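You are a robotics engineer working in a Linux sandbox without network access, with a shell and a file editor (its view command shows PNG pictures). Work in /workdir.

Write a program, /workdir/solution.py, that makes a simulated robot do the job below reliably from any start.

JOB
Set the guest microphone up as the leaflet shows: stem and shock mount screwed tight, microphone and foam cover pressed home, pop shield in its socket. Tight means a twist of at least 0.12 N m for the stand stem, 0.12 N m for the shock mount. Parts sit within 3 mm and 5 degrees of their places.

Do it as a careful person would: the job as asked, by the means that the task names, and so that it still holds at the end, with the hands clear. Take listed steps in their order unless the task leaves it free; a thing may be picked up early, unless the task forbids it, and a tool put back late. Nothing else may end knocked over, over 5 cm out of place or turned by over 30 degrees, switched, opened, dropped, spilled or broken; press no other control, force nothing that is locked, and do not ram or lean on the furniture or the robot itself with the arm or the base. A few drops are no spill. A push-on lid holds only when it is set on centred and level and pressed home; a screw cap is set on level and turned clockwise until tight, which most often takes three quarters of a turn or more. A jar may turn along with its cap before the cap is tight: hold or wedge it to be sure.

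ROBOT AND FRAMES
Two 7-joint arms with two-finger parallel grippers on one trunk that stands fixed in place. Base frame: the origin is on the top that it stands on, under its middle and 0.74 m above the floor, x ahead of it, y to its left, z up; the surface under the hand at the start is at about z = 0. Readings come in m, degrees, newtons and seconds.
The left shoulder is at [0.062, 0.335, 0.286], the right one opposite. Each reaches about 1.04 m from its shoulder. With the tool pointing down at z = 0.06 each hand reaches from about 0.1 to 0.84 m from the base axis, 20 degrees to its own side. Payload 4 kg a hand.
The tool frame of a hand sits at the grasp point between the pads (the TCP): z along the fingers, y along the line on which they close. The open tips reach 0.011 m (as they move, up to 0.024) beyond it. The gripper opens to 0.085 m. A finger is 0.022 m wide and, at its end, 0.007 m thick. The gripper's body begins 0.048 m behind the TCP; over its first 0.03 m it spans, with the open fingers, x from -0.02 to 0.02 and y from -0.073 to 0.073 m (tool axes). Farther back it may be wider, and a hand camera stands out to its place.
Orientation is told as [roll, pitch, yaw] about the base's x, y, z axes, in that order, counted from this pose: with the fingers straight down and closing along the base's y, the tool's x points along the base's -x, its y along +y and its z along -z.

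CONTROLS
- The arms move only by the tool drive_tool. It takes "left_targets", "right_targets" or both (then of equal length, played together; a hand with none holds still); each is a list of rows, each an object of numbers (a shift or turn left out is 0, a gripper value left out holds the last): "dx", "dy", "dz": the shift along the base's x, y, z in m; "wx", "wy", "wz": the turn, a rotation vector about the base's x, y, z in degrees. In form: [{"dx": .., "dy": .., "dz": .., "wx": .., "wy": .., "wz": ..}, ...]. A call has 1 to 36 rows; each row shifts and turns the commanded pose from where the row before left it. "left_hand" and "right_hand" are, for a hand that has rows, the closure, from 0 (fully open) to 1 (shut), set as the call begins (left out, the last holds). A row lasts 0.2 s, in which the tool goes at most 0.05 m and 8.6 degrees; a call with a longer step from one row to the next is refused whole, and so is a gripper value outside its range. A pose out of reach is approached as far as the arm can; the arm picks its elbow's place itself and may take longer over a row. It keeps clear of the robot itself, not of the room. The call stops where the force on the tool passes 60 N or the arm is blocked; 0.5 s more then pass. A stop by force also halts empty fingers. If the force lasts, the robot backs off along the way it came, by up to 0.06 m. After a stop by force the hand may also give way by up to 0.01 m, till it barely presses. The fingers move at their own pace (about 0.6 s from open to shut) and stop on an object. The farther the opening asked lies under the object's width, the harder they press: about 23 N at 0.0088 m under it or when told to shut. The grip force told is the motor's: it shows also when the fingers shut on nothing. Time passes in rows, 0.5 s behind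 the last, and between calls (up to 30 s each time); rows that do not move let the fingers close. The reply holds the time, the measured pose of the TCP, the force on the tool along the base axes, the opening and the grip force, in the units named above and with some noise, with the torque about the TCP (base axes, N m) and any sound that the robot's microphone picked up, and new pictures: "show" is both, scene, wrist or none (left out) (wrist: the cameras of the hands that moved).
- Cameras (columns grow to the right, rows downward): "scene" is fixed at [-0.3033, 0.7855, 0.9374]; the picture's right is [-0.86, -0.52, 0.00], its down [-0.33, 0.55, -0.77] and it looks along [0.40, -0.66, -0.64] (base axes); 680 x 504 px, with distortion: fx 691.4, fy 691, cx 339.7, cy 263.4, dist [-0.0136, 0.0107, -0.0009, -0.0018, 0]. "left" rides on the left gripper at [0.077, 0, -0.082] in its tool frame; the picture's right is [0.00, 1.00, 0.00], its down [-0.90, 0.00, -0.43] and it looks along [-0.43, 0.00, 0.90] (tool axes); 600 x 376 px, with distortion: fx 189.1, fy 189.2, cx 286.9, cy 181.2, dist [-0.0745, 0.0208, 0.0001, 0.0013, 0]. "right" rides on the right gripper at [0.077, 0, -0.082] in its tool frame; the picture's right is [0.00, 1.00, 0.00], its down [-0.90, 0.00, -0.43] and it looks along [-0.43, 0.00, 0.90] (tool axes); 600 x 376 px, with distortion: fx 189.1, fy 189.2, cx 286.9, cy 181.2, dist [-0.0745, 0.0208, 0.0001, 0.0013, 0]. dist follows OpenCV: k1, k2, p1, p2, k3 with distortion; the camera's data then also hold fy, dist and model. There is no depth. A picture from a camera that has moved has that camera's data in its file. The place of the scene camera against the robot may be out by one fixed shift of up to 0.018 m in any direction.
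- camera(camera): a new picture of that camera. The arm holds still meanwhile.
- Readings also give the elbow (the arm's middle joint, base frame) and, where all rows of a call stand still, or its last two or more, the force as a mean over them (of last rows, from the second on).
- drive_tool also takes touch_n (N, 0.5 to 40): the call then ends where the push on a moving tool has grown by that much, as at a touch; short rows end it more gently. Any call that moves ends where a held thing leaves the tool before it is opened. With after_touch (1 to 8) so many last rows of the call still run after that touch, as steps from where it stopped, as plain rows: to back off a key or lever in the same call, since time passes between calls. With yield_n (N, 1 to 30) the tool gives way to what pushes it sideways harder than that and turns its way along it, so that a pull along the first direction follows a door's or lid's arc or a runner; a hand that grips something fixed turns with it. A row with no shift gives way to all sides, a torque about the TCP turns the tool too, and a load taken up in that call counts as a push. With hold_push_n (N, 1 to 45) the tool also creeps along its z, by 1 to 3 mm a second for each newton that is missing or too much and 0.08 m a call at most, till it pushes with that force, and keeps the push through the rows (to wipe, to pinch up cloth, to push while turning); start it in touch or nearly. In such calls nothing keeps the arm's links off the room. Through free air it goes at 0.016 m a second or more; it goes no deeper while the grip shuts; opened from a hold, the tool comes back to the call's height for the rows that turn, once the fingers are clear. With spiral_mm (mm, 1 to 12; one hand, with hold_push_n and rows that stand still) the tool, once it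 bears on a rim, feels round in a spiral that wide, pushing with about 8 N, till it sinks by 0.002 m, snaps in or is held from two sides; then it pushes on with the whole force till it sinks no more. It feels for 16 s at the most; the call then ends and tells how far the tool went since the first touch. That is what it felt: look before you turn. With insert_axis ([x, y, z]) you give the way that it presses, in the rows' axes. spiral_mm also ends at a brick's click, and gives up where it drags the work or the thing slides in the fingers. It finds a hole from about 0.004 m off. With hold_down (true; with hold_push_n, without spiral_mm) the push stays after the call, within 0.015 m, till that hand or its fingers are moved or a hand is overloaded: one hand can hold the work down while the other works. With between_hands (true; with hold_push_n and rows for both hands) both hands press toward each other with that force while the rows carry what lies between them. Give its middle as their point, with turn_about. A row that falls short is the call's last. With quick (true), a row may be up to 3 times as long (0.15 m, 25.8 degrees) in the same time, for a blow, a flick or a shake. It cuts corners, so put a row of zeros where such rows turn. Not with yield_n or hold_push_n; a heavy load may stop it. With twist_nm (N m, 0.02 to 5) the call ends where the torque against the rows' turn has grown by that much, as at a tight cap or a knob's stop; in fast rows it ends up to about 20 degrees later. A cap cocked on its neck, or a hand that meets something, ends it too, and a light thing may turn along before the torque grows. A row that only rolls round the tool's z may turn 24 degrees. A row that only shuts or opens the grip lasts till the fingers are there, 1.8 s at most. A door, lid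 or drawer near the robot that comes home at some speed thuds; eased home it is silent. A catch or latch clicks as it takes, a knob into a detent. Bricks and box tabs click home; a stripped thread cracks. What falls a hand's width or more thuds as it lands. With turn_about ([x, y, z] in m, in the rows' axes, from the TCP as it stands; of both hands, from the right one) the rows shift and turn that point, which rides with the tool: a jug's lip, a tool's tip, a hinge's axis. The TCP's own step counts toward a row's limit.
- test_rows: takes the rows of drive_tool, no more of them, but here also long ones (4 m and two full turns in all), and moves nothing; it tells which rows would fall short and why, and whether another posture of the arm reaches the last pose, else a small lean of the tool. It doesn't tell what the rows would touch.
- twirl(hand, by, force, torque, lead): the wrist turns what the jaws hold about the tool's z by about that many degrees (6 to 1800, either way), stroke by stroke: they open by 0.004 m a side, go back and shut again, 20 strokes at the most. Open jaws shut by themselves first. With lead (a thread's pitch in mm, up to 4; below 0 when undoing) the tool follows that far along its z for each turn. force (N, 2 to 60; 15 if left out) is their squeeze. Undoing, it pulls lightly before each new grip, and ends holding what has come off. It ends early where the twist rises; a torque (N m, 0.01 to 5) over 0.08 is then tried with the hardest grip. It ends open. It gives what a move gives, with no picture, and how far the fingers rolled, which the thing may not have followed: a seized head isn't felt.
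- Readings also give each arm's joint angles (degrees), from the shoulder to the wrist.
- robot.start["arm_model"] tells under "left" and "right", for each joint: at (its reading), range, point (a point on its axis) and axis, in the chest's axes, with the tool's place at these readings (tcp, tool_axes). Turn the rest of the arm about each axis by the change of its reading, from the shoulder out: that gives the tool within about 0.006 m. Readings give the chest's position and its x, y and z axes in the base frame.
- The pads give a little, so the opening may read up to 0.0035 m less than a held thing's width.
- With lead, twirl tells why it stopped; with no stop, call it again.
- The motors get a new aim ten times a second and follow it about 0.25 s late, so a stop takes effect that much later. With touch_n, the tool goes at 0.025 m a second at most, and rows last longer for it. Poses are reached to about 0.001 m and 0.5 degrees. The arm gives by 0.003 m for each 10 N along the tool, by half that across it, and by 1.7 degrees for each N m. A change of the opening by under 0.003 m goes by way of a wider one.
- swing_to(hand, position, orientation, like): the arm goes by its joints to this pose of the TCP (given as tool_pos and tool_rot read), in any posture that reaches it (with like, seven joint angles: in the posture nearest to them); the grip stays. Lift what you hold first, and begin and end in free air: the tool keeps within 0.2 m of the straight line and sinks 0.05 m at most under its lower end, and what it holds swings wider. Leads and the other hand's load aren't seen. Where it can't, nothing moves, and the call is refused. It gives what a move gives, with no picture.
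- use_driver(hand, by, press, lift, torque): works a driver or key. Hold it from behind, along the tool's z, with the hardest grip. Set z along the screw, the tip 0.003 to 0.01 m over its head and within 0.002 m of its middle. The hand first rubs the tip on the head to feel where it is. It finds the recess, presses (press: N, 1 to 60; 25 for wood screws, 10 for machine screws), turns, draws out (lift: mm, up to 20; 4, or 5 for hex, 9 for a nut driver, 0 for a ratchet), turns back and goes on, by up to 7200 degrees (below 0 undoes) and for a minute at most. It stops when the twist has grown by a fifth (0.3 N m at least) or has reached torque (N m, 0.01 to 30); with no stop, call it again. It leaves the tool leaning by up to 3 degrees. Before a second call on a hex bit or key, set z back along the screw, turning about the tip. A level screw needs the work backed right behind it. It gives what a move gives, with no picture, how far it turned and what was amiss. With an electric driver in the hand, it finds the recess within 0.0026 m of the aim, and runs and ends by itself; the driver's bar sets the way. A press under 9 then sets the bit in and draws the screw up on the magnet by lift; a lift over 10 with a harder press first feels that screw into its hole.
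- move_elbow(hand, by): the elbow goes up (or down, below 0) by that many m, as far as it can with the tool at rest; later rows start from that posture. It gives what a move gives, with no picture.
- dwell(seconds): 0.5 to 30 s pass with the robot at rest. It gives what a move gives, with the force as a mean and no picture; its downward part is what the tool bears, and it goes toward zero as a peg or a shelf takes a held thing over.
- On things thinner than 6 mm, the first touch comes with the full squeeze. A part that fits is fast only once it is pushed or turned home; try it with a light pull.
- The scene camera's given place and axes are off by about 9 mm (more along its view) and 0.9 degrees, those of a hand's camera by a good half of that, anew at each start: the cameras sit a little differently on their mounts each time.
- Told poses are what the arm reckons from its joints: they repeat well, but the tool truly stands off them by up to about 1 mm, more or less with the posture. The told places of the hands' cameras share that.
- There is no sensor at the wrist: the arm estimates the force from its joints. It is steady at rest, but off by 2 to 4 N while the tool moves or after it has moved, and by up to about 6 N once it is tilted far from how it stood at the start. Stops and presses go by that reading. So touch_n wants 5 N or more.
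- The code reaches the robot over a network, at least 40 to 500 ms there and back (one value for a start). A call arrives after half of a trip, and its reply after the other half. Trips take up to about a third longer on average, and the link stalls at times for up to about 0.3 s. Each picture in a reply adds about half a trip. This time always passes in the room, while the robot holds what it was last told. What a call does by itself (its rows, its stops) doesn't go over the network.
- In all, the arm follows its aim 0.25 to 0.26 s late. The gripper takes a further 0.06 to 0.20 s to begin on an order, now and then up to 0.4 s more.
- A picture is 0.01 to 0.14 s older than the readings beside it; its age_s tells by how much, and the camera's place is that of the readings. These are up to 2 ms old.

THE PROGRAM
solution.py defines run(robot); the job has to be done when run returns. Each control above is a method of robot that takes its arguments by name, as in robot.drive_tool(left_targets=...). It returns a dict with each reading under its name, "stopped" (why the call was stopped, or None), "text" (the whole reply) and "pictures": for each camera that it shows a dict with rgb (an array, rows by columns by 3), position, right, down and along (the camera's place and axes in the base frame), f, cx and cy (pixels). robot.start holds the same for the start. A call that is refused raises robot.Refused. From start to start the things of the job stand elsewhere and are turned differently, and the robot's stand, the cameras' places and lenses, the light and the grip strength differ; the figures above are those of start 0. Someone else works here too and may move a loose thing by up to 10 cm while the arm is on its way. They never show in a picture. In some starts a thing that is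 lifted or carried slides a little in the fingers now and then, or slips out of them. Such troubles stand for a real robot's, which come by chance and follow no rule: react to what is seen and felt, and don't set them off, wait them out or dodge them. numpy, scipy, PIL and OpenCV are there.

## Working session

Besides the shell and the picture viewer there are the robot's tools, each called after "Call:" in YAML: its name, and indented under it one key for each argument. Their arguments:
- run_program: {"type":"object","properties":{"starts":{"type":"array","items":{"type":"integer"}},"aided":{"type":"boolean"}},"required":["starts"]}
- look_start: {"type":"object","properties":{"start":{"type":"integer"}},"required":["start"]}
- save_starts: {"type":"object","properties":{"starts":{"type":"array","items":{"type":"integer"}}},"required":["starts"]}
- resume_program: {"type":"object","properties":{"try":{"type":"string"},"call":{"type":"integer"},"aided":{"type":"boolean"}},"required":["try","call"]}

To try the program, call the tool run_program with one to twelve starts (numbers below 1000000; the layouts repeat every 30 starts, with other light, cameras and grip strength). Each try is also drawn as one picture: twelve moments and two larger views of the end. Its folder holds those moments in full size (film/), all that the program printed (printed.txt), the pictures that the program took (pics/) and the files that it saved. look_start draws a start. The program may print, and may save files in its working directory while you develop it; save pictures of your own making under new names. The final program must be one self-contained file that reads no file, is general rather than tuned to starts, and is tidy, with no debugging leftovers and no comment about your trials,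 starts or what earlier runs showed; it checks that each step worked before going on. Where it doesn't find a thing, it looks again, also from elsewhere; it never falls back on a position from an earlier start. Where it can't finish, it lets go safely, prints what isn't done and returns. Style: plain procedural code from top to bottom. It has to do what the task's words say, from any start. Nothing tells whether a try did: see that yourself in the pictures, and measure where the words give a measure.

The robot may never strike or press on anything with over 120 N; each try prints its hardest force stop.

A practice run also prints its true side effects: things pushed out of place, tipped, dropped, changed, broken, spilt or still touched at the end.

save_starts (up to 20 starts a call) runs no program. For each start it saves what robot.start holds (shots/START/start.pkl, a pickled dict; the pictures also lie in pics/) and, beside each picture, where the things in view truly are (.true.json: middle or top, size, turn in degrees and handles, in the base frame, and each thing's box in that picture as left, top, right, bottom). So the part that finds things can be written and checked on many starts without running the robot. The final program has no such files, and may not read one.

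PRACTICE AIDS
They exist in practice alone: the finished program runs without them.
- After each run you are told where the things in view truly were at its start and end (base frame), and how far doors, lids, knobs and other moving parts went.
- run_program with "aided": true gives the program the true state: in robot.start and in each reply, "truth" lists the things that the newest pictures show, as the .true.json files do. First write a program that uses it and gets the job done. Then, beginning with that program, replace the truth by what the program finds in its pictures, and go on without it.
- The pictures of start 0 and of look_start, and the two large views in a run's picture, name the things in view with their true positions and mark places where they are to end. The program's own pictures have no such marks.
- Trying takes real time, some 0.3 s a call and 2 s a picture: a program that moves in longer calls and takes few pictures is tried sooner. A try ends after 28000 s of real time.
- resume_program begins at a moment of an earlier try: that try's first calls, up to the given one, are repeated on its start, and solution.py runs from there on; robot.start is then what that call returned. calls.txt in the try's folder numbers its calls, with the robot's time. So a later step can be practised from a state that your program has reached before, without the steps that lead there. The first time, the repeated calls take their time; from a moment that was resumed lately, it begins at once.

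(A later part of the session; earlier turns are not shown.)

```bash
cd /workdir; cat src/46_finding.py src/50_looking.py
```

```text
# ---------------------------------------------------------------- finding things

CELL = 0.004
SURE = {"foot": 0.55, "stem": 0.33, "mount": 0.55, "mic": 0.42, "foam": 0.6, "shield": 0.5}
SHADE_WEIGHTS = np.float32([0.7, 4, 4])
FLOOR = floor_grid((-0.3, 0.9), (-0.9, 0.9), CELL)


def unscreened(job, view, leave_out=(), leaflet=True):
    """1 where neither the robot nor a known thing shows in the view."""
    mask = view.clear.copy()
    things = dict(job.things, **({job.held.name: held_thing(job)} if job.held else {}))
    shapes = [pixels_of(view, thing, points) for name, thing in things.items() if name not in leave_out
              for points, _ in pieces_of(name)]
    if leaflet and job.leaflet:
        shapes.append(project(view, leaflet_points(job.leaflet, *np.mgrid[-1.03:1.04:0.103, -0.02:1.03:0.052])).reshape(-1, 2))
    for pixels in shapes:
        pixels = pixels[pixels[:, 0] > -999].round().astype(np.int32)
        if len(pixels) > 2:
            cv2.fillConvexPoly(mask, cv2.convexHull(pixels), 0)
            cv2.polylines(mask, [cv2.convexHull(pixels)], True, 0, 3)
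    return mask


def share_in_colour(views, masks, points, colours):
    """For each point, the share of the views seeing it in which it has one of the colours."""
    votes, seen = np.zeros(points.shape[:-1]), np.zeros(points.shape[:-1])
    for view, mask in zip(views, masks):
        pixels = project(view, points)
        shows = sample(mask, pixels)
        votes += shows * sample(np.max([likeness(view.shade, colour) for colour in colours], axis=0), pixels)
        seen += shows
    return votes / (seen + 0.1)


def patches(cells, least):
    """The cells that belong to connected patches of at least that many."""
    _, labels, stats, _ = cv2.connectedComponentsWithStats(cells.astype(np.uint8))
    return cells & (stats[labels, cv2.CC_STAT_AREA] >= least)


def map_table(job, views):
    """Sets job.table: for each cell of the floor, how far inside the table's edge it lies."""
    bare = share_in_colour(views, [view.clear for view in views], FLOOR, ["table"]) > 0.4
    bare = cv2.morphologyEx(bare.astype(np.uint8), cv2.MORPH_OPEN, np.ones((5, 5), np.uint8)) > 0
    hull = cv2.convexHull(cv2.findNonZero(patches(bare, bare.sum() // 5).astype(np.uint8)))
    top = cv2.fillConvexPoly(np.zeros(bare.shape, np.uint8), hull, 1)
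    job.table = cv2.distanceTransform(top, cv2.DIST_L2, 5) * CELL


def find_leaflet(job, views):
    """The leaning sheet, by its lower edge and the lower ends of its sides against the table."""
    across = np.concatenate([np.linspace(-0.9, 0.9, 13), np.repeat([-0.95, 0.95], 5)])
    up = np.concatenate([np.full(13, 0.03), np.tile(np.linspace(0.04, 0.36, 5), 2)])
    beside = np.where(np.arange(23) < 13, across, 1.1 * across), np.where(np.arange(23) < 13, -0.04, up)
    papers = [cv2.dilate(likeness(view.shade, "paper"), np.ones((2, 2))) * view.clear for view in views]
    tables = [likeness(view.shade, "table") * view.clear for view in views]

    def best_of(spots, yaws):
        results = []
        for yaw in yaws:
            sheet = thing_at([0, 0, 0], yaw)
            inner, outer = (spots[:, None] + leaflet_points(sheet, *probes) for probes in ((across, up), beside))
            hits = np.sum([sample(paper, project(view, inner)) * sample(table, project(view, outer))
                           for view, paper, table in zip(views, papers, tables)], axis=0)
            scores = np.tanh(hits).mean(axis=1)
            results.append((scores.max(), yaw, spots[scores.argmax()]))
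        return max(results, key=lambda result: result[0])

    papery = share_in_colour(views, [view.clear for view in views], FLOOR, ["paper"]) > 0.4
    near_paper = cv2.dilate(patches(papery, 30).astype(np.uint8), np.ones((9, 9), np.uint8)) > 0
    spots = FLOOR[::3, ::3][(near_paper & (job.table > 0.06))[::3, ::3]]
    if len(spots):
        _, yaw, spot = best_of(spots, range(-90, 91, 5))
        score, yaw, spot = best_of(spot + floor_grid((-0.03, 0.03), (-0.03, 0.03), CELL).reshape(-1, 3), yaw + np.arange(-5, 6))
        job.leaflet = thing_at(spot, yaw) if score > 0.4 else None


def map_wall(job):
    """The wall stands along the table's edge behind the leaflet."""
    top = FLOOR[job.table > 0]
    turn = cv2.minAreaRect(top[:, :2].astype(np.float32))[2]
    behind = job.leaflet.axes[:, 0] if job.leaflet else heading(0)
    back = max((heading(turn + quarter) for quarter in (0, 90, 180, 270)), key=lambda way: way @ behind)
    middle, along = back * ((top @ back).max() + 0.1), np.cross(UP, back)
    job.wall = np.vstack([chain(middle - along + z * UP, middle + along + z * UP, 0.1) for z in np.arange(0, 0.8, 0.07)])


def map_wood(job, views):
    """Sets job.wood: for each cell, how far inside a wooden board's edge it lies."""
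    wood = share_in_colour(views, [unscreened(job, view) for view in views], FLOOR + BOARD_TOP * UP, ["wood"]) > 0.4
    wood = patches(wood & (job.table > 0), 60).astype(np.uint8)
    wood = cv2.morphologyEx(wood, cv2.MORPH_CLOSE, cv2.getStructuringElement(cv2.MORPH_ELLIPSE, (15, 15)))
    job.wood = cv2.distanceTransform(wood, cv2.DIST_L2, 5) * CELL


def map_boards(job):
    """The boards as balls: their tops, pegs along their middles, and the ring and socket of the shield's block."""
    tops = [(FLOOR[::2, ::2][job.wood[::2, ::2] > inset], z) for inset, z in ((0.005, BOARD_TOP), (0.034, PEG_TOP))]
    shield = job.things.get("shield")
    if shield and stands(shield):
        ends = [shield.base + side * RING_OUT * shield.axes[:, 0] for side in (1, -1)]
        inside = [np.sum(np.linalg.norm(tops[0][0] - end, axis=1) < 0.04) for end in ends]
        tops += [(spot * [1, 1, 0] + 0.013 * ring(10), RING_TOP) for spot in (shield.base, ends[np.argmax(inside)])]
        job.shield_front = unit(shield.base - ends[np.argmax(inside)])
    job.boards = np.vstack([np.column_stack([spots + (z - 0.006) * UP, np.full(len(spots), 0.006)]) for spots, z in tops])


def key_height(name):
    """The height on a part of the middle of its bulk."""
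    return {"foot": 0.02, "mount": 0.036, "shield": DISC_HEIGHT}.get(name, length_of(name) / 2)


def thickness_of(name):
    return np.vstack(PARTS[name].sections)[:, 1].max()


def stances(name):
    """The part standing, and lying, in all its headings; each with the middle of its bulk over the origin."""
    yaws = {"foot": range(0, 360, 6), "shield": range(0, 180, 6)}.get(name, [0])
    level = BOARD_TOP + 0.001 if name == "shield" else 0
    yield [thing_at(level * UP, yaw) for yaw in yaws]
    if name != "foot":
        yield [thing_at(thickness_of(name) * UP - key_height(name) * heading(yaw), yaw, 90)
               for yaw in np.arange(0, 360, min(0.75 / length_of(name), 12))]


def variants(job, view, name, thing):
    """The thing and its look-alikes: end for end, and up on a board."""
    things = [thing]
    if name in ("mount", "foam") or name in ("stem", "mic") and not stands(thing):
        pivot = length_of(name) if stands(thing) else 2 * key_height(name)
        things.append(SimpleNamespace(base=thing.base + pivot * thing.axes[:, 2], axes=thing.axes * [1, -1, -1]))
    sight = view.place - middle_of(name, thing)
    if job.wood[cells_near(middle_of(name, thing), 0.035)].any() and name not in ("foot", "shield"):
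        things += [SimpleNamespace(base=thing.base + sight * BOARD_TOP / sight[2], axes=thing.axes) for thing in things]
    return things


def contrast(view, mask, name, thing, shifts):
    """For each shift of a thing: the share of its outline with its own colour inside and another outside,
    and the share that is in sight."""
    points, normals = outline(view, name, thing, most=32)
    inset = max(0.0035 * view.lens.focal[0] / np.linalg.norm(middle_of(name, thing) - view.place), 1.6)
    pixels = project(view, points @ thing.axes.T + thing.base + shifts[:, None])
    deep, inner, outer = (sample(view.shade, pixels + step * inset * normals) for step in (-2, -1, 1))
    right = np.zeros(pixels.shape[:2])
    painted = np.zeros(len(points), bool)
    for low, high, colour in PARTS[name].paint:
        band = (points[:, 2] >= low) & (points[:, 2] <= high)
        right[:, band] = np.maximum(likeness(inner[:, band], colour), likeness(deep[:, band], colour))
        painted |= band
    steps = [np.linalg.norm((inside - outer) * SHADE_WEIGHTS, axis=2) for inside in (inner, deep)]
    edge = np.clip((steps[0] + np.minimum(steps[1], 3 * steps[0])) / 0.7 - 0.25, 0, 1)
    shows = sample(mask, pixels - inset * normals) * painted / max(painted.sum(), 1)
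    return (shows * right * edge).sum(axis=1), shows.sum(axis=1)


def standing_out(views, masks, name, height):
    """For each cell, how much a blob of the part's colour and no more than its width shows at a height over it."""
    width = 2 * DISC_RADIUS if name == "shield" else 2 * thickness_of(name)
    disc = cv2.getStructuringElement(cv2.MORPH_ELLIPSE, (int(width / CELL) * 2 + 1,) * 2)
    votes, seen = np.zeros((2, *FLOOR.shape[:2]), np.float32)
    for view, mask in zip(views, masks):
        pixels = project(view, FLOOR + height * UP)
        own = np.max([likeness(view.shade, colour) for _, _, colour in PARTS[name].paint], axis=0)
        foreign = np.clip(np.linalg.norm(view.shade * SHADE_WEIGHTS, axis=2) / 0.6 - 0.25, 0, 1)
        shows = sample(mask, pixels)
        votes += shows * cv2.morphologyEx(sample(own * foreign, pixels) * shows, cv2.MORPH_TOPHAT, disc)
        seen += shows
    return cv2.blur(votes / (seen + 0.7), (int(width / CELL / 3) * 2 + 1,) * 2)


def best_place(views, masks, name, options, allowed, near):
    """The best of the options at the allowed cells where the part's colour stands out, with its score."""
    key = options[0].base + key_height(name) * options[0].axes[:, 2]
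    promise = standing_out(views, masks, name, key[2]) * allowed
    enough = max(0.5 * promise.max(), 0.08)
    if near is not None:
        promise[cells_near(near, CELL)] = 1
    best, best_score = None, 0.0
    for _ in range(8):
        row, column = np.unravel_index(promise.argmax(), promise.shape)
        if promise[row, column] < enough:
            break
        tile = np.s_[max(row - 6, 0):row + 7, max(column - 6, 0):column + 7]
        promise[tile] = 0
        middle, shifts = FLOOR[row, column], FLOOR[tile] - FLOOR[row, column]
        sights = [(view, mask) for view, mask in zip(views, masks) if sample(mask, project(view, middle + shifts + key)).mean() > 0.3]
        for option in options:
            thing = SimpleNamespace(base=option.base + middle, axes=option.axes)
            hits, seen = np.zeros((2, *shifts.shape[:2]))
            for view, mask in sights:
                hit, shows = (part.reshape(hits.shape) for part in contrast(view, mask, name, thing, shifts.reshape(-1, 3)))
                hits += (hit + cv2.dilate(hit, np.ones((3, 3)))) / 2
                seen += shows
            scores = allowed[tile] * hits / (seen + 0.3)
            if scores.max() > best_score:
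                best, best_score = SimpleNamespace(base=thing.base + shifts.reshape(-1, 3)[scores.argmax()], axes=thing.axes), scores.max()
    return best, best_score


def guesses(job, views, name, near=None):
    """The best place of a part in each stance, all over the table or near a point, with their scores."""
    masks = [unscreened(job, view, [name]) for view in views]
    allowed = job.table > 0.03
    for spot in job.ruled_out.get(name, []):
        allowed &= ~cells_near(spot, 0.04)
    if near is not None:
        allowed &= cells_near(near, 0.16)
    found = []
    for options in stances(name):
        in_block = name == "shield" and stands(options[0])
        found.append(best_place(views, masks, name, options, allowed & (job.wood > 0.012) if in_block else allowed, near))
    return [(thing, score) for thing, score in found if score > 0.25]


def cells_near(point, distance):
    return np.linalg.norm((FLOOR - point)[..., :2], axis=-1) < distance


def screens_for(job, leave_out):
    things = dict(job.things, **({job.held.name: held_thing(job)} if job.held else {}))
    return np.vstack([np.zeros((0, 4))] + [balls_of(name, thing) for name, thing in things.items() if name not in leave_out])


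def quality_of(view, mask, name, fit):
    """From 0 to 1, how well the edges and colours in a view agree with a fitted part."""
    hit, shows = contrast(view, mask, name, fit, np.zeros((1, 3)))
    return np.mean(fit.match) * np.sqrt(hit[0] / (shows[0] + 0.05))


def refine(job, views, name, thing, reaches=(8, 4, 2, 1.5)):
    """Fits a resting part to close views. A lying one is taken to lie flat, unless it fits much better propped up."""
    upright = abs(thing.axes[2, 2]) > 0.98
    freedoms = [(0.005, 0.005, 0, 0, 0, 8 * (not upright or name in ("foot", "shield")))]
    freedoms += [] if upright else [(0.005, 0.005, 0.006, 6, 6, 8)]
    screens, mask = screens_for(job, [name]), unscreened(job, views[-1], [name])
    fits = [fit_outline(views, name, thing, freedom, screens, reaches=reaches) for freedom in freedoms]
    for fit in fits:
        fit.quality = quality_of(views[-1], mask, name, fit)
    propped = fits[-1].quality > fits[0].quality + 0.1 and lowest(balls_of(name, fits[-1])) > -0.003
    return fits[-1] if propped else fits[0]


def recognise(job, view, name, near):
    """The part as a close view shows it near a point, or None."""
    found = guesses(job, [view], name, near)
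    fits = [refine(job, [view], name, variant) for thing, score in found if score > 0.6 * max(score for _, score in found)
            for variant in variants(job, view, name, thing)]
    best = max(fits, key=lambda fit: fit.quality, default=None)
    return best if best and best.quality > SURE[name] else None


def fit_held(job, view):
    """Measures anew how the held part sits in the fingers, where it may have slid or swung; tells whether it shows."""
    held, expected, pose = job.held, held_thing(job), where(job, job.held.hand)
    frame, mask = tool_axes(pose), unscreened(job, view, list(PARTS), leaflet=False)
    slides = np.array([[x, 0, z] for x in np.arange(-0.014, 0.015, 0.002) for z in np.arange(-0.02, 0.021, 0.002)])
    best_score, shifted = -1.0, expected
    for swing_by in np.arange(-15, 15.1, 1.5 if held.name == "shield" else 3):
        turn = frame @ spin(1, swing_by) @ frame.T
        thing = SimpleNamespace(base=pose[:3] + turn @ (expected.base - pose[:3]), axes=turn @ expected.axes)
        hit, shows = contrast(view, mask, held.name, thing, slides @ frame.T)
        scores = hit / (shows + 0.1) - 3 * np.linalg.norm(slides, axis=1) - 0.003 * abs(swing_by)
        if scores.max() > best_score:
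            best_score, shifted = scores.max(), SimpleNamespace(base=thing.base + frame @ slides[scores.argmax()], axes=thing.axes)
    freedom = (0.002, 0.0003, 0.002, 0.2, 1.5, 0) if view.hand == held.hand else (0.002, 0.002, 0.002, 5, 1.5, 1)
    fits = [fit_outline([view], held.name, thing, freedom, np.zeros((0, 4)), frame, (4, 2, 1.5)) for thing in (expected, shifted)]
    fit = fits[1] if fits[1].match[0] > fits[0].match[0] + 0.08 else fits[0]
    if fit.match[0] < 0.3:
        return False
    held.base, held.axes = (fit.base - pose[:3]) @ frame, frame.T @ fit.axes
    return True
# ---------------------------------------------------------------- looking around


def survey(job):
    """Views of the whole table from high up with both hands' cameras."""
    views = []
    for hand in sorted(SIDE, key=lambda hand: hand != job.busy):
        employ(job, hand)
        for x, y, yaw in ((0.25, 0.08, 0), (0.24, 0.3, 90), (0.18, 0.54, 180)):
            pose = np.array([x, y * SIDE[hand], 0.38, yaw * SIDE[hand], 0, 0])
            if room_at(hand, pose, hand_balls(WIDEST), obstacle_balls(job, hand)) > 0.04:
                with contextlib.suppress(Setback):
                    views.append(look_from(job, hand, [pose]))
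            if views and job.table is None:
                map_room(job, views)
    if not views:
        raise Setback("the table could not be looked at")
    return views


def map_room(job, views):
    map_table(job, views)
    find_leaflet(job, views)
    map_wall(job)


def guess_place(job, views, name):
    """Notes the likeliest place of a part in views from high up; standing is likelier than lying."""
    found = guesses(job, views, name)
    if found:
        job.things[name] = max(found, key=lambda guess: guess[1] + 0.06 * stands(guess[0]))[0]
    return bool(found)


def take_stock(job):
    """Maps the table, finds the parts roughly and calibrates both hand cameras on the stand's foot."""
    views = survey(job)
    map_room(job, views)
    map_wood(job, views)
    if not guess_place(job, views, "foot"):
        views = survey(job)
        if not guess_place(job, views, "foot"):
            raise Setback("the stand's foot was not found")
    for hand in {view.hand for view in views}:
        own = [view for view in views if view.hand == hand]
        job.corrections[hand], _ = fit_camera([(job.things["foot"], own)], np.zeros((0, 4)), slack=0.005)
    for name in ("foot", "foam", "shield", "mount", "mic", "stem"):
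        guess_place(job, views, name)
    map_boards(job)
    surveyed = job.things["foot"]
    for hand in sorted(SIDE, key=lambda hand: hand != job.busy):
        with contextlib.suppress(Setback):
            calibrate(job, hand, [(surveyed, [view for view in views if view.hand == hand])])


def calibrate(job, hand, groups):
    """Looks at the foot from several sides until one correction of the camera explains all views."""
    poses = []
    for _ in range(9):
        foot, view = find_stand(job, hand, viewpoints(job, hand, "foot", poses, above=0.05 if poses else 0.14))
        poses.append(view.tool)
        if not groups or gap(foot.base, groups[-1][0].base) > 0.012:
            groups.append((foot, []))
        groups[-1] = (foot, groups[-1][1] + [view])
        correction, agreement = fit_camera(groups, screens_for(job, ["foot"]))
        if agreement < 0.7:
            groups, poses = [], []
            continue
        job.corrections[hand] = correction
        set_stand(job, refine(job, groups[-1][1][-3:], "foot", foot))
        if len(groups[-1][1]) >= 3 and len(poses) >= 4:
            return


def seat_of(job, name):
    foot = job.things["foot"]
    out = SOCKET_OUT if name == "shield" else 0
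    return SimpleNamespace(base=foot.base + out * foot.axes[:, 0] + PARTS[name].seat * UP, axes=foot.axes)


def set_stand(job, foot):
    job.things["foot"] = foot
    for name in job.on_stand:
        job.things[name] = seat_of(job, name)


def stand_in(job, view):
    """Notes where the stand is in this view, be it where it was or nearby; tells whether it shows."""
    foot = refine(job, [view], "foot", job.things["foot"])
    if foot.quality < 0.75:
        for name in job.on_stand:
            del job.things[name]
        anew = recognise(job, view, "foot", foot.base)
        set_stand(job, anew if anew and anew.quality > foot.quality else job.things["foot"])
        foot = refine(job, [view], "foot", job.things["foot"])
    if foot.quality > SURE["foot"]:
        set_stand(job, foot)
    return foot.quality > SURE["foot"]


def find_stand(job, hand, poses):
    """Looks at the stand from the first of the poses, then from higher up and from other sides."""
    view = look_from(job, hand, poses)
    earlier = []
    while not stand_in(job, view):
        if len(earlier) == 3:
            raise Setback("the stand is not where it was")
        view = look_from(job, hand, viewpoints(job, hand, "foot", earlier, above=0.25))
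        earlier.append(view.tool)
    return job.things["foot"], view


def handiest(job, point):
    """The hands in the order in which they suit a point."""
    return sorted(SIDE, key=lambda hand: abs(gap(shoulder(hand), point) - 0.42) - 0.15 * (hand == job.busy))


def look_at(job, name, earlier=(), above=0.05):
    def look(hand):
        return look_from(job, hand, viewpoints(job, hand, name, earlier, above))
    return first_that_works(look, handiest(job, job.things[name].base))


def locate(job, name):
    """Finds a loose part exactly: where it was, else nearby, else anywhere. Gives the close view of it."""
    earlier = []
    for _ in range(10):
        if name not in job.things:
            guess_place(job, survey(job), name)
            earlier = []
            continue
        expected = middle_of(name, job.things[name])
        view = look_at(job, name, earlier, above=(0.05, 0.22, 0.05)[len(earlier)])
        found = recognise(job, view, name, expected)
        if found:
            if name == "shield" and found.axes[:, 0] @ job.shield_front < -0.5:
                found.axes = found.axes * [-1, -1, 1]
            job.things[name] = found
            if len(earlier) != 1 and gap(middle_of(name, found), expected) < 0.03:
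                return view
            earlier = []
        elif len(earlier) < 2:
            earlier.append(view.tool)
        else:
            job.ruled_out.setdefault(name, []).append(expected)
            del job.things[name]
    job.ruled_out.pop(name, None)
    raise Setback(f"the {name} was not found")
```

```bash
cd /workdir; cat src/60_handling.py
```

```text
# ---------------------------------------------------------------- taking and setting down

PLAY = 0.016


def grasp_of(hand, name, thing, pose, width):
    """How a part sits in the hand that shuts on it at this pose."""
    axes = tool_axes(pose)
    return SimpleNamespace(hand=hand, name=name, width=width, base=(thing.base - pose[:3]) @ axes, axes=axes.T @ thing.axes)


def pose_for(grasp, thing, turn=0.0):
    """The pose of the hand that holds its part like the thing, turned about the vertical through its lower end."""
    axes = spin(2, turn) @ thing.axes @ grasp.axes.T
    return pose_of(thing.base - axes @ grasp.base, axes)


def clearing(grasp):
    """How far the open hand must draw back along its fingers to be clear of the part."""
    balls = balls_of(grasp.name, grasp)
    between = balls[np.abs(balls[:, 0]) < 0.03]
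    return tip_reach(grasp.width + PLAY) + 0.016 - lowest(between)


def room_to_work(grasp, pose, obstacles):
    """The least room of the open hand at the pose and on its way there."""
    body = hand_balls(grasp.width + PLAY)
    if lowest(body[body[:, 2] < -0.04], pose) < 0.008:
        return -1.0
    room = 1.0
    for back in np.linspace(0, clearing(grasp), 3):
        room = min(room, room_at(grasp.hand, backed_off(pose, back), body, obstacles)) if room > 0 else room
    return room


def grip_poses(name, thing):
    """Poses with the fingers across the part and clear of what it rests on, each with the width they take."""
    by_shaft = name == "shield" and not stands(thing)
    twists = (0, 180) if by_shaft else (90, 270) if name == "shield" else range(0, 360, 15)
    support = lowest(balls_of(name, thing))
    for height, width in SHAFT_GRIPS if by_shaft else [(PARTS[name].grip, PARTS[name].width)]:
        fingers = hand_balls(width)
        fingers = fingers[fingers[:, 2] > -0.04]
        for twist, lean in itertools.product(twists, range(-180, 180, 15)):
            axes = thing.axes @ tool_axes([0, 0, 0, twist, lean, 0])
            if axes[2, 2] < -0.4 and abs(axes[2, 1]) < 0.55:
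                pose = pose_of(thing.base + height * thing.axes[:, 2], axes)
                lift = max(support + 0.002 - lowest(fingers, pose), 0)
                if lift < tip_reach(width) - 0.004:
                    yield raised(pose, lift), width


def whim(job):
    """A random addition to a choice's cost that grows with the setbacks, so that a failed choice is not just repeated."""
    return max(job.setbacks - 1, 0) * job.random.random()


def grasps(job, name, thing, hands):
    """The ways to take a resting part, the easiest first."""
    options = []
    for hand in hands:
        obstacles = obstacle_balls(job, hand, leave_out=[name])
        for pose, width in grip_poses(name, thing):
            grasp = grasp_of(hand, name, thing, pose, width)
            room = room_to_work(grasp, pose, obstacles)
            if room > 0.002 and room_between(hand_balls(width + PLAY), balls_of(name, grasp)) > 0:
                arm = posture(hand, pose)
                grasp.cost = (slant_of(pose) + abs(pose[5]) + 12 * (hand != job.busy) + 1500 * max(0.02 - room, 0)
                              + 0.02 * abs(wrap(pose[3] - job.aim[hand][3])) + 0.02 * abs(arm.joints[6]) - 500 * width
                              + 10 * whim(job))
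                options.append(grasp)
    return sorted(options, key=lambda grasp: grasp.cost)


def free_spots(job, name, hands, around):
    """Bare places on the table within easy reach of the hands, the roomy and near ones first."""
    cells = FLOOR[::7, ::7][job.table[::7, ::7] > 0.08]
    for hand in hands:
        out = np.linalg.norm((cells - shoulder(hand))[:, :2], axis=1)
        cells = cells[(out > 0.28) & (out < 0.66)]
    obstacles = obstacle_balls(job, hands[0], leave_out=[name])
    low = obstacles[obstacles[:, 2] < 0.28]
    room = (cdist(cells[:, :2], low[:, :2]) - low[:, 3]).min(axis=1, initial=1)
    cost = 0.1 * np.linalg.norm((cells - around)[:, :2], axis=1) - np.minimum(room, 0.1)
    return [cells[k] for k in np.argsort(cost)[:30] if room[k] > thickness_of(name) + 0.02]


def resting_places(job, grasp, lying):
    """Where the held part can be set down, standing or lying, for a hand that can fit it: (thing, pose) pairs."""
    name = grasp.name
    obstacles = {hand: obstacle_balls(job, hand, leave_out=[name]) for hand in SIDE}
    fitters = [hand for hand in SIDE if can_fit(job, top_grasp(hand, name), margin=0.008)] or [grasp.hand]
    if name == "shield":
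        fitters = [OTHER[hand] for hand in fitters]
    around = job.things[name].base if name in job.things else job.aim[grasp.hand][:3]
    for fitter in sorted(fitters, key=lambda hand: hand != grasp.hand):
        from_above = top_grasp(fitter, name)
        for spot in free_spots(job, name, [grasp.hand, fitter], around):
            standing = [thing_at(spot, yaw) for yaw in range(0, 360, 20)]
            if not any(room_to_work(from_above, pose_for(from_above, thing), obstacles[fitter]) > 0.02 for thing in standing):
                continue
            options = []
            for thing in lying_at(grasp, spot) if lying else standing:
                pose, around_hand = release_pose(grasp, thing), obstacles[grasp.hand]
                room = min(room_to_work(grasp, pose, around_hand), room_between(balls_of(name, thing), around_hand))
                if room > 0.012 and pose[2] - pose_for(grasp, thing)[2] < (0.012 if lying else 0.001):
                    options.append((min(room, 0.04) - 0.00005 * abs(wrap(pose[3] - job.aim[grasp.hand][3])), thing, pose))
            for _, thing, pose in sorted(options, key=lambda option: -option[0])[:2]:
                yield thing, pose


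def release_pose(grasp, thing):
    """The pose in which the held part rests like the thing, or is as near to it as the fingers can come."""
    pose = pose_for(grasp, thing)
    return raised(pose, max(0.001 - lowest(hand_balls(grasp.width), pose), 0))


def lying_at(grasp, spot):
    """The held part lying on a spot in all headings, rolled so that the fingers close level."""
    name, closing = grasp.name, bearing(grasp.axes[1])
    for yaw, roll in itertools.product(range(0, 360, 30), (90 - closing, 270 - closing)):
        yield thing_at(spot + thickness_of(name) * UP - key_height(name) * heading(yaw), yaw, 90, roll)


def top_grasp(hand, name, twist=90, lean=0):
    """The upright part held from above."""
    return grasp_of(hand, name, thing_at([0, 0, 0]), np.array([0, 0, PARTS[name].grip, twist, lean, 0]), PARTS[name].width)


def meetings(job, grasp):
    """Where the shield, held by its shaft, can be passed to the other hand: the giver's pose and the taker's grasp."""
    if grasp.width == PARTS["shield"].width:
        return
    giver, taker = grasp.hand, OTHER[grasp.hand]
    takes = (top_grasp(taker, "shield", twist, lean) for lean in (0, 15, -15, 30, -30, 45, -45) for twist in (90, 270))
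    takes = [take for take in takes if can_fit(job, take, margin=0.004)][:4]
    obstacles = {hand: obstacle_balls(job, hand, leave_out=["shield"]) for hand in SIDE}
    body = np.vstack([hand_balls(grasp.width + PLAY), balls_of("shield", grasp)])
    for z, x, y, tilt, take in itertools.product((0.24, 0.32, 0.4), (0.28, 0.22, 0.35), (0.05, -0.03, 0.13), (45, 60), takes):
        thing = thing_at([0, 0, 0], 90 * SIDE[taker], tilt, 180 * (grasp.axes[2, 0] < 0))
        thing.base = np.array([x, y * SIDE[taker], z]) - DISC_HEIGHT * thing.axes[:, 2]
        pose = pose_for(grasp, thing)
        if all(room_at(giver, backed_off(pose, back), body, obstacles[giver]) > 0.035 for back in (0, 0.04)):
            around = np.vstack([obstacles[taker], arm_at(giver, pose, grasp.width + PLAY)])
            if all(room_to_work(take, backed_off(pose_for(take, thing), back), around) > 0.02 for back in (0, 0.03)):
                yield pose, take


def useful_grasps(job, name):
    """Grasps with which the part can be fitted; else stood up or brought nearer; else laid down handier."""
    options = grasps(job, name, job.things[name], SIDE)
    tests = [lambda grasp: can_fit(job, grasp, margin=0.012, either_way=False),
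             lambda grasp: can_fit(job, grasp, margin=0.012),
             lambda grasp: can_fit(job, grasp, margin=0.005),
             lambda grasp: any(meetings(job, grasp) if name == "shield" else resting_places(job, grasp, lying=False)),
             lambda grasp: any(resting_places(job, grasp, lying=True))]
    for test in tests:
        verdicts = {}
        for grasp in options:
            kind = (grasp.hand, *np.round([*grasp.base, *grasp.axes[:, 2], *grasp.axes[:, 0] * (name == "shield")], 2))
            if kind not in verdicts:
                verdicts[kind] = test(grasp)
            if verdicts[kind]:
                yield grasp


def take(job, name, close_view):
    """Grips the part, after a last look from just above it, and lifts it."""
    def approach(grasp):
        employ(job, grasp.hand)
        set_fingers(job, grasp.hand, grasp.width + PLAY)
        travel(job, grasp.hand, backed_off(pose_for(grasp, job.things[name]), clearing(grasp)))
        return grasp

    grasp = first_that_works(approach, useful_grasps(job, name), tries=6)
    hand, view = grasp.hand, take_view(job, grasp.hand)
    thing = refine(job, [close_view] * (close_view.hand == hand) + [view], name, job.things[name], reaches=(4, 2, 1.5))
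    if thing.quality < 0.7 * SURE[name]:
        raise Setback(f"the {name} is no longer where it was")
    job.things[name] = thing
    job.held = close_on(job, grasp, thing)
    del job.things[name]
    move(job, hand, raised(job.aim[hand], 0.045), 0.008)


def close_on(job, grasp, thing):
    """Feels the open hand forward round the part and shuts it; gives the grasp that came of it."""
    hand, name, pose = grasp.hand, grasp.name, pose_for(grasp, thing)
    move(job, hand, backed_off(pose, clearing(grasp)))
    reply = drive(job, hand, straight(job.aim[hand], pose, 0.005), touch_n=9)
    if reply["stopped"] and np.linalg.norm(job.aim[hand][:3] - pose[:3]) > 0.004:
        move(job, hand, backed_off(pose, clearing(grasp)))
        raise Setback(f"the fingers met something on the way to the {name}")
    if reply["stopped"]:
        move(job, hand, backed_off(job.aim[hand], 0.002))
    grasp = grasp_of(hand, name, thing, where(job, hand), grasp.width)
    if abs(set_fingers(job, hand, 0) - grasp.width) > 0.004:
        draw_back(job, grasp)
        raise Setback(f"the fingers did not get hold of the {name}")
    centre_between_fingers(grasp)
    return grasp


def centre_between_fingers(grasp):
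    """The flat pads bring the part's axis into the plane between them."""
    gripped = grasp.base - (grasp.base @ grasp.axes[:, 2]) * grasp.axes[:, 2]
    across = np.abs(grasp.axes[1]).argmax() if grasp.name == "shield" else None
    now = grasp.axes[:, across] * np.sign(grasp.axes[1, across]) if across is not None else \
        unit(np.array([0, 1, 0]) - grasp.axes[1, 2] * grasp.axes[:, 2])
    turn = Rotation.from_rotvec(np.cross(now, [0, 1, 0])).as_matrix()
    grasp.base, grasp.axes = gripped * [1, 0, 1] + turn @ (grasp.base - gripped), turn @ grasp.axes


def draw_back(job, grasp):
    """Opens the fingers and draws them back clear of the part."""
    set_fingers(job, grasp.hand, grasp.width + PLAY)
    move(job, grasp.hand, backed_off(job.aim[grasp.hand], clearing(grasp)), 0.01)


def let_go(job, thing):
    """Leaves the held part resting as the thing does."""
    grasp, job.held = job.held, None
    job.things[grasp.name] = thing
    draw_back(job, grasp)


def hand_over(job):
    """Passes the shield from the hand that holds its shaft to the other, which takes it by the disc."""
    given = job.held

    def offer(meeting):
        travel(job, given.hand, meeting[0])
        return meeting[1]

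    take = first_that_works(offer, meetings(job, given))
    job.waiting = given.hand
    try:
        employ(job, take.hand)
        set_fingers(job, take.hand, 0.04)
        for back in (0.03, 0.0):
            travel(job, take.hand, backed_off(pose_for(take, held_thing(job)), clearing(take) + back), reset=False)
            if not fit_held(job, take_view(job, take.hand)):
                raise Setback("the shield does not show in the other hand")
        job.held = close_on(job, take, held_thing(job))
        job.waiting = take.hand
        draw_back(job, given)
    finally:
        park(job, OTHER[job.waiting])


def set_down(job):
    """Puts the held part on a free spot: standing if the hand can, else lying."""
    grasp, hand = job.held, job.held.hand
    fit_held(job, take_view(job, hand))

    def hover(place):
        travel(job, hand, raised(place[1], 0.035))
        return place[0]

    places = (resting_places(job, grasp, lying) for lying in ([True] if grasp.name == "shield" else [False, True]))
    thing = first_that_works(hover, itertools.chain.from_iterable(places), tries=8)
    fit_held(job, take_view(job, hand))
    pose = release_pose(grasp, thing)
    move(job, hand, raised(pose, 0.012), 0.01)
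    drive(job, hand, straight(job.aim[hand], raised(pose, -0.0012), 0.0015), touch_n=6)
    let_go(job, thing)


def fetch(job, name):
    """Ends with the part held so that it can be fitted, after setting it down and taking it anew if need be."""
    for _ in range(6):
        if not job.held:
            take(job, name, locate(job, name))
        if can_fit(job, job.held):
            return
        if name == "shield" and any(meetings(job, job.held)):
            hand_over(job)
        else:
            set_down(job)
    raise Setback(f"the {name} could not be taken in a way that fits")
```

```bash
cd /workdir; cat src/70_fitting.py; cat dev/new.py dev/h4.py
```

```text
# ---------------------------------------------------------------- fitting a part to the stand

TIGHT = 0.2
PITCH, THREAD = 0.0015, 1440
SEARCH = np.vstack([np.zeros((1, 3)), 0.0016 * ring(6), 0.0032 * ring(12)])


def rooms_at_seat(job, grasp, turns):
    """The hand's room, the parts on the stand aside, with its own part on the seat; for some turns about the vertical."""
    seat = seat_of(job, grasp.name)
    obstacles = obstacle_balls(job, grasp.hand, leave_out=[grasp.name] + job.on_stand)
    return {turn: room_to_work(grasp, pose_for(grasp, seat, turn), obstacles) for turn in turns}


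def awkwardness(job, grasp, turn):
    """How far a turn at the seat is from the hand as it stands, and from the middle of the wrist's range."""
    pose = pose_for(grasp, seat_of(job, grasp.name), turn)
    return (0.1 * abs(posture(grasp.hand, pose).joints[6]) + 0.05 * abs(wrap(pose[3] - job.aim[grasp.hand][3]))
            + 10 * whim(job))


def fitting_turns(job, grasp, margin=0.0, either_way=True):
    """Turns about the vertical with which the hand can bring its part to the seat, the best first."""
    seat = seat_of(job, grasp.name)
    if slant_of(pose_for(grasp, seat)) > 55 or grasp.width != PARTS[grasp.name].width:
        return []
    if grasp.name == "shield":
        rooms = rooms_at_seat(job, grasp, (0, 180) if either_way else (0,))
        foam = balls_of("foam", seat_of(job, "foam"))
        return [turn for turn in rooms if rooms[turn] > margin and room_to_work(grasp, pose_for(grasp, seat, turn), foam) > 0]
    rooms = rooms_at_seat(job, grasp, range(0, 360, 10))
    return sorted((turn for turn in rooms if rooms[turn] > 0.008 + margin),
                  key=lambda turn: awkwardness(job, grasp, turn) - 1000 * min(rooms[turn], 0.04))


def can_fit(job, grasp, margin=0.0, either_way=True):
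    return bool(fitting_turns(job, grasp, margin, either_way))


def strokes(job, grasp):
    """Turns at the seat from which the hand can go on clockwise, each with how far; the best first."""
    rooms = rooms_at_seat(job, grasp, range(0, 360, 10))
    sweeps = {turn: next((sweep for sweep in range(0, 170, 10) if rooms[(turn - sweep) % 360] < 0.016), 170) - 10 for turn in rooms}
    turns = sorted((turn for turn in sweeps if sweeps[turn] >= 40), key=lambda turn: awkwardness(job, grasp, turn) - sweeps[turn])
    return [(turn, sweeps[turn]) for turn in turns]


def over_seat(job, grasp, turn, height, seat=None):
    """The hand's pose with the lower end of its part at a height over the seat."""
    seat = seat or seat_of(job, grasp.name)
    return raised(pose_for(grasp, seat, turn), height - seat.base[2])


def sighting_poses(job, grasp):
    """Poses beside the seat from which the camera looks down on it past the held part."""
    body, obstacles = body_of(job, grasp.hand), obstacle_balls(job, grasp.hand)
    for turn in fitting_turns(job, grasp)[::1 if grasp.name == "shield" else 3]:
        hover = over_seat(job, grasp, turn, PARTS[grasp.name].rim + 0.03)
        for aside in (0.06, 0.03, 0.0):
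            pose = hover - [*(aside * tool_axes(hover)[:, 0] * [1, 1, 0]), 0, 0, 0]
            if aside == 0 or room_at(grasp.hand, pose, body, obstacles) > 0.018:
                yield pose
                break


def nearest_turn(job, grasp):
    """The fitting turn that takes the least turning of the hand as it stands."""
    turns = fitting_turns(job, grasp)
    if not turns:
        raise Setback(f"the {grasp.name} cannot be fitted as it is held")
    seat = seat_of(job, grasp.name)
    return min(turns, key=lambda turn: abs(wrap(pose_for(grasp, seat, turn)[3] - job.aim[grasp.hand][3])))


def line_up(job):
    """Brings the held part just over its seat; measures both, and gives the seat and the hand's turn."""
    grasp, hand, name = job.held, job.held.hand, job.held.name
    for _ in range(4):
        expected = job.things["foot"]
        foot, first = find_stand(job, hand, sighting_poses(job, grasp))
        if gap(foot.base, expected.base) > 0.01:
            continue
        fit_held(job, first)
        turn = nearest_turn(job, grasp)
        travel(job, hand, over_seat(job, grasp, turn, PARTS[name].rim + 0.016))
        second = take_view(job, hand)
        if not stand_in(job, second) or gap(job.things["foot"].base, foot.base) > 0.003:
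            continue
        set_stand(job, refine(job, [first, second], "foot", foot, reaches=(2, 1.5)))
        seat = seat_of(job, name)
        if name in ("mic", "foam"):
            below = job.on_stand[-1]
            top = refine(job, [second, first], below, job.things[below], reaches=(3, 1.5))
            if top.quality > SURE[below] and gap(top.base, seat.base) < 0.003:
                seat.base[:2] = top.base[:2]
        if fit_held(job, second):
            return seat, nearest_turn(job, grasp)
    raise Setback(f"the {name} could not be lined up")


def feel_in(job, seat, turn):
    """Lowers the held part lightly at the seat, then at points round it, until it goes in."""
    grasp, hand, part = job.held, job.held.hand, PARTS[job.held.name]
    for offset in SEARCH:
        above = over_seat(job, grasp, turn, part.rim + 0.003, seat) + [*offset, 0, 0, 0]
        settle(job, hand, above)
        depth = part.rim + 0.003 - part.bite + 0.0035
        drive(job, hand, straight(job.aim[hand], raised(job.aim[hand], -depth), 0.0012), touch_n=6)
        if held_thing(job).base[2] < part.bite:
            job.on_stand.append(grasp.name)
            return
        move(job, hand, raised(job.aim[hand], above[2] - job.aim[hand][2]), 0.005)
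    raise Setback(f"the {grasp.name} did not go in")


def press_home(job):
    """Pushes the held part down until it snaps in or stands firm, and lets go. Tells whether it snapped."""
    grasp, hand, part = job.held, job.held.hand, PARTS[job.held.name]
    deepest = job.aim[hand][2] - held_thing(job).base[2] + part.seat - (0.006 if grasp.name == "shield" else 0.014)
    job.heard = ""
    for push in (7, 11) if grasp.name == "shield" else (12, 18, 26):
        drive(job, hand, straight(job.aim[hand], raised(job.aim[hand], deepest - job.aim[hand][2]), 0.0012), touch_n=push)
        if held_thing(job).base[2] < part.seat + 0.002 and (grasp.name == "shield" or "snap" in job.heard):
            break
    let_go(job, seat_of(job, grasp.name))
    return "snap" in job.heard


def hover_over(job, name):
    """Brings a hand just over a part on the stand; gives its grasp, turn and stroke, and the part's height."""
    def approach(hand):
        grasp = top_grasp(hand, name)
        ways = strokes(job, grasp) if name in SCREWED else [(turn, 0) for turn in fitting_turns(job, grasp)]
        if not ways:
            raise Setback(f"the {name} is out of reach")
        if hand != job.busy:
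            find_stand(job, hand, viewpoints(job, hand, "foot"))
        set_fingers(job, hand, grasp.width + PLAY)
        travel(job, hand, backed_off(over_seat(job, grasp, ways[0][0], PARTS[name].rim), clearing(grasp)))
        return grasp, *ways[0]

    for _ in range(3):
        expected = job.things["foot"]
        grasp, turn, sweep = first_that_works(approach, sorted(SIDE, key=lambda hand: hand != job.busy))
        height = seen_height(job, grasp.hand, name)
        if gap(job.things["foot"].base, expected.base) < 0.005:
            return grasp, turn, sweep, height
    raise Setback("the stand keeps moving")


def screw_tight(job, name):
    """Turns the part that sits on its stud clockwise, in strokes that keep clear of everything, until it is tight.

    A part that gets tight before the thread's end has gone on askew, and is turned back.
    """
    grasp, turn, sweep, _ = hover_over(job, name)
    stops = 0
    try:
        for _ in range(2200 // sweep + 2):
            stops = stops + 1 if stroke(job, grasp, turn, sweep) else 0
            if stops >= 2 and job.turned > 0.85 * THREAD:
                return
            if stops >= 3:
                for _ in range(int(job.turned / sweep) + 2):
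                    stroke(job, grasp, turn - sweep, -sweep)
                raise Setback(f"the {name} went on askew")
        raise Setback(f"the {name} does not get tight")
    finally:
        draw_back(job, grasp)


def stroke(job, grasp, turn, by):
    """Takes a new grip at a turn and turns the part on its stud by so much; tells whether that met the torque."""
    hand = grasp.hand
    start = over_seat(job, grasp, turn, PARTS[grasp.name].seat + max(THREAD - job.turned, 0) / 360 * PITCH)
    if opening_of(job, hand) < grasp.width + 0.005:
        set_fingers(job, hand, grasp.width + PLAY)
    roll_back(job, hand, start[3])
    move(job, hand, start, 0.015)
    reply = command(job, "twirl", hand=hand, by=by, force=20, torque=TIGHT if by > 0 else 2 * TIGHT,
                    lead=float(np.copysign(1000 * PITCH, by)))
    job.turned = max(job.turned + np.copysign(reply["fingers rolled"], by), 0)
    return "torque asked for" in (reply["stopped"] or "")


def roll_back(job, hand, yaw):
    """Turns the upright hand about its own axis to a yaw."""
    turn = wrap(yaw - job.aim[hand][3])
    follow(job, hand, list(np.linspace(job.aim[hand], job.aim[hand] + [0, 0, 0, turn, 0, 0], int(abs(turn) / 14) + 2)))


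def grip_again(job, name):
    """Takes hold again of a part that is on the stand but not yet home."""
    grasp, turn, _, height = hover_over(job, name)
    settle(job, grasp.hand, over_seat(job, grasp, turn, height))
    set_fingers(job, grasp.hand, 0)
    job.held = grasp
    del job.things[name]


def seen_height(job, hand, name):
    """The height of the lower end of a part on the stand, as the hand sees it; a part that is gone is loose again."""
    view = take_view(job, hand)
    if not stand_in(job, view):
        raise Setback("the stand is not where it was")
    seat, part = seat_of(job, name), PARTS[name]
    freedom = (0.0005, 0.0005, 0.004, 0, 0, 0) if name != "shield" else (0.001, 0.001, 0.004, 1, 1, 2)
    fits = [fit_outline([view], name, SimpleNamespace(base=seat.base + rise * UP, axes=seat.axes), freedom, np.zeros((0, 4)))
            for rise in np.arange(0, part.rim - part.seat + 0.002, 0.005)]
    fit = max(fits, key=lambda fit: fit.match[0] - 2 * abs(fit.base[2] - seat.base[2]))
    if quality_of(view, view.clear, name, fit) < 0.27:
        job.on_stand.remove(name)
        job.things[name] = thing_at(seat.base * [1, 1, 0])
        raise Setback(f"the {name} is not on the stand")
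    return fit.base[2]


def install(job, name):
    """One go at a step of the leaflet, from wherever the last go left it."""
    if name not in job.on_stand:
        job.turned = 0
        fetch(job, name)
        feel_in(job, *line_up(job))
        if name in SCREWED:
            let_go(job, seat_of(job, name))
    elif name not in SCREWED:
        grip_again(job, name)
    if name in SCREWED:
        screw_tight(job, name)
    else:
        tolerance = 0.006 if press_home(job) else 0.003
        if seen_height(job, job.busy, name) > PARTS[name].seat + tolerance:
            raise Setback(f"the {name} is not home")


def regain_footing(job, slipped):
    """After a setback: notes where a part that has left the fingers is to be sought, and gets the hand clear."""
    grasp = job.held
    if grasp and grasp.name in job.on_stand:
        let_go(job, seat_of(job, grasp.name))
    elif slipped:
        job.things[grasp.name] = thing_at(middle_of(grasp.name, held_thing(job)) * [1, 1, 0])
        job.held = None
        set_fingers(job, grasp.hand, grasp.width + PLAY)
    if grasp and room_at(grasp.hand, job.aim[grasp.hand], body_of(job, grasp.hand), obstacle_balls(job, grasp.hand)) < 0.015:
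        move(job, grasp.hand, raised(job.aim[grasp.hand], 0.02), 0.01)


def lower_and_release(job):
    """Lets the held part down where it is, until it rests on something, and opens the hand."""
    grasp, pose = job.held, job.aim[job.held.hand]
    drive(job, grasp.hand, straight(pose, raised(pose, -lowest(body_of(job, grasp.hand), pose)), 0.004), touch_n=5)
    let_go(job, held_thing(job))


def clear_away(job):
    """Sets down what is still held and takes the hand up, away from the work."""
    for release in (set_down, lower_and_release):
        try:
            if job.held:
                release(job)
        except Slip:
            job.held = None
        except Setback:
            continue
    with contextlib.suppress(Setback, Slip):
        if job.busy:
            travel(job, job.busy, park_poses(job.busy)[0])


def new_job(robot):
    """All that the program knows about the robot and the table."""
    job = SimpleNamespace(robot=robot, now=robot.start, heard="", busy=None, waiting=None, parked=set(), held=None,
                          berths={hand: [] for hand in SIDE}, corrections={}, table_shades={},
                          table=None, wood=None, leaflet=None, boards=np.zeros((0, 4)), wall=np.zeros((0, 4)),
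                          things={}, ruled_out={}, shield_front=heading(0), on_stand=[], turned=0,
                          setbacks=0, random=np.random.default_rng(0))
    job.aim = {hand: where(job, hand) for hand in SIDE}
    return job


def run(robot):
    job = new_job(robot)
    to_do = list(PARTS)[1:]
    try:
        unfold(job)
        take_stock(job)
        while to_do:
            try:
                install(job, to_do[0])
                to_do, job.setbacks, job.berths = to_do[1:], 0, {hand: [] for hand in SIDE}
            except (Setback, Slip) as setback:
                job.setbacks += 1
                with contextlib.suppress(Setback, Slip):
                    regain_footing(job, isinstance(setback, Slip))
                if job.setbacks == 10:
                    raise
    except (Setback, Slip) as setback:
        print(f"Not done: {', '.join(to_do)} ({setback}).")
    clear_away(job)
BANDS={"stem":(0.03,0.054,0.06),"mic":(0.074,),"mount":(),"foam":(),"shield":()}
TOPS={"mount":((0.048,0.016),(0.048,0.0135),(0.046,0.0272),(0.046,0.0245)),"mic":((0.115,0.0157),)}
def marks_of(view,name,thing):
    points,normals=outline(view,name,thing,most=110)
    eye=(view.place-thing.base)@thing.axes
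    out=ring(40)
    pts=[];nxt=[]
    for z in BANDS[name]:
        r=radius_at(name,z-0.0005); facing=(unit(eye-z*UP-r*out)*out).sum(axis=1)>0.25
        pts.append((r*out+z*UP)[facing]); nxt.append(np.cross(UP,out)[facing])
    for z,r in TOPS.get(name,()):
        if unit(eye-z*UP)[2]>0.3: o=ring(int(r*2500)); pts.append(r*o+z*UP); nxt.append(np.cross(UP,o))
    if pts:
        p=np.vstack(pts); step=pixels_of(view,thing,p+1e-4*np.vstack(nxt))-pixels_of(view,thing,p)
        points=np.vstack([points,p]); normals=np.vstack([normals,unit(step@[[0,-1],[1,0]])])
    seen=~hidden(view.place,points@thing.axes.T+thing.base,view.robot)
    return points[seen],normals[seen]
from scipy.ndimage import uniform_filter1d
def fit_held(job,view,slide=0.008):
    held,expected,pose=job.held,held_thing(job),where(job,job.held.hand); frame=tool_axes(pose)
    gx,gy=(cv2.Sobel(view.smooth,cv2.CV_32F,*d,ksize=3)/4 for d in((1,0),(0,1)))
    def swung(angle):
        turn=frame@spin(1,angle)@frame.T
        return SimpleNamespace(base=pose[:3]+turn@(expected.base-pose[:3]),axes=turn@expected.axes)
    def best(angles,slides,marks=None):
        res=[]
        for angle in angles:
            thing=swung(angle); points,normals=marks or marks_of(view,held.name,thing)
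            px=project(view,points@thing.axes.T+thing.base+(slides@frame.T)[:,None])
            d=sample(gx,px)*normals[:,:1].astype(np.float32)+sample(gy,px)*normals[:,1:].astype(np.float32)
            d=np.linalg.norm(uniform_filter1d(d,3,axis=1),axis=2)
            sup=(d/(d+G0)).mean(axis=1)
            score=sup-PW*(np.log1p((slides/[0.002,0.001,slide])**2).sum(axis=1)+np.log1p((angle/ (1.0 if held.name=='shield' else 1.0))**2))
            k=score.argmax(); res.append((score[k],sup[k],angle,slides[k]))
        return max(res,key=lambda r:r[0])
    grid=lambda *a:np.stack(np.meshgrid(*a),-1).reshape(-1,3)
    step=0.6 if held.name=='shield' else 2.5
    _,_,angle,s=best(np.arange(-15,15.1,step),grid(np.arange(-6,7)*0.0012,[0],np.arange(-16,17)*0.0012 if slide>0.002 else [0]))
    marks=marks_of(view,held.name,swung(angle))
    for k in (1,0.35):
        f=np.arange(-3,4)
        _,sup,angle,s=best(angle+f*step/3*k,s+grid(f*0.0005*k,f*0.0005*k,f*0.0006*k),marks)
    fit=swung(angle); fit.base=fit.base+frame@s
    held.base,held.axes=(fit.base-pose[:3])@frame,frame.T@fit.axes
    held.sup=sup
    return sup>0.25
import os
G0=float(os.environ.get('G0',12)); PW=float(os.environ.get('PW',0.006))
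from data import *
import time,os
G={}; src(G); g=NS(**G); np.set_printoptions(precision=1,suppress=True,linewidth=200)
if os.path.exists('new.py') and not os.environ.get('OLD'): exec(open('new.py').read(),G)
A=pickle.load(open('held.pkl','rb')); rng=np.random.default_rng(0)
for name in sys.argv[1:]:
    E={k:[] for k in('none','slid','touch','swung')}; t0=time.time(); cnt={}; Q=[]
    for v in A:
        if v.name!=name: continue
        cnt[v.run]=cnt.get(v.run,0)+1
        if cnt[v.run]>4: continue
        v.rgb=cv2.imdecode(v.rgb,1); job=fresh(); job.corrections=v.corrections; job.table_shades=v.shades; G['develop'](job,v); G['where']=lambda job,hand:v.tool
        ref=v.first['base'] if np.abs(v.first['base']-v.true.base).max()<0.0025 else v.true.base*[1,0,1]
        for kind in E:
            d=np.array([rng.normal(0,0.002),0,rng.uniform(-0.017,0.008)]) if kind=='slid' else np.array([rng.normal(0,0.002),0,rng.normal(0,0.0004)]) if kind=='touch' else np.zeros(3)
            T=g.spin(1,rng.uniform(-12,12) if kind=='swung' else 0)
            job.held=NS(**{**v.first,'base':T@(ref+d),'axes':T@v.first['axes']})
            ok=G['fit_held'](job,v,**({'slide':0.001} if kind=='touch' and not os.environ.get('OLD') else {}))
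            e=(job.held.base-ref)*1000; tilt=np.degrees(np.arcsin(np.linalg.norm(np.cross(job.held.axes[:,2],v.first['axes'][:,2]))))
            E[kind].append([*e,tilt,ok])
            if os.environ.get('V')==kind and (not ok or np.abs(e).max()>3 or tilt>3): print('  ',v.run,v.call,f'sl{g.slant_of(v.tool):.0f}',d*1000,e,round(tilt,1),ok)
    for k,e in E.items():
        e=np.array(e); print(name,k,len(e),'mean',e[:,:3].mean(0),'p50',np.percentile(np.abs(e[:,:4]),50,axis=0),'p90',np.percentile(np.abs(e[:,:4]),90,axis=0),'max',np.abs(e[:,:4]).max(0),'fail',int((e[:,4]==0).sum()),f'{(time.time()-t0)/len(e)/4:.1f}s')
```

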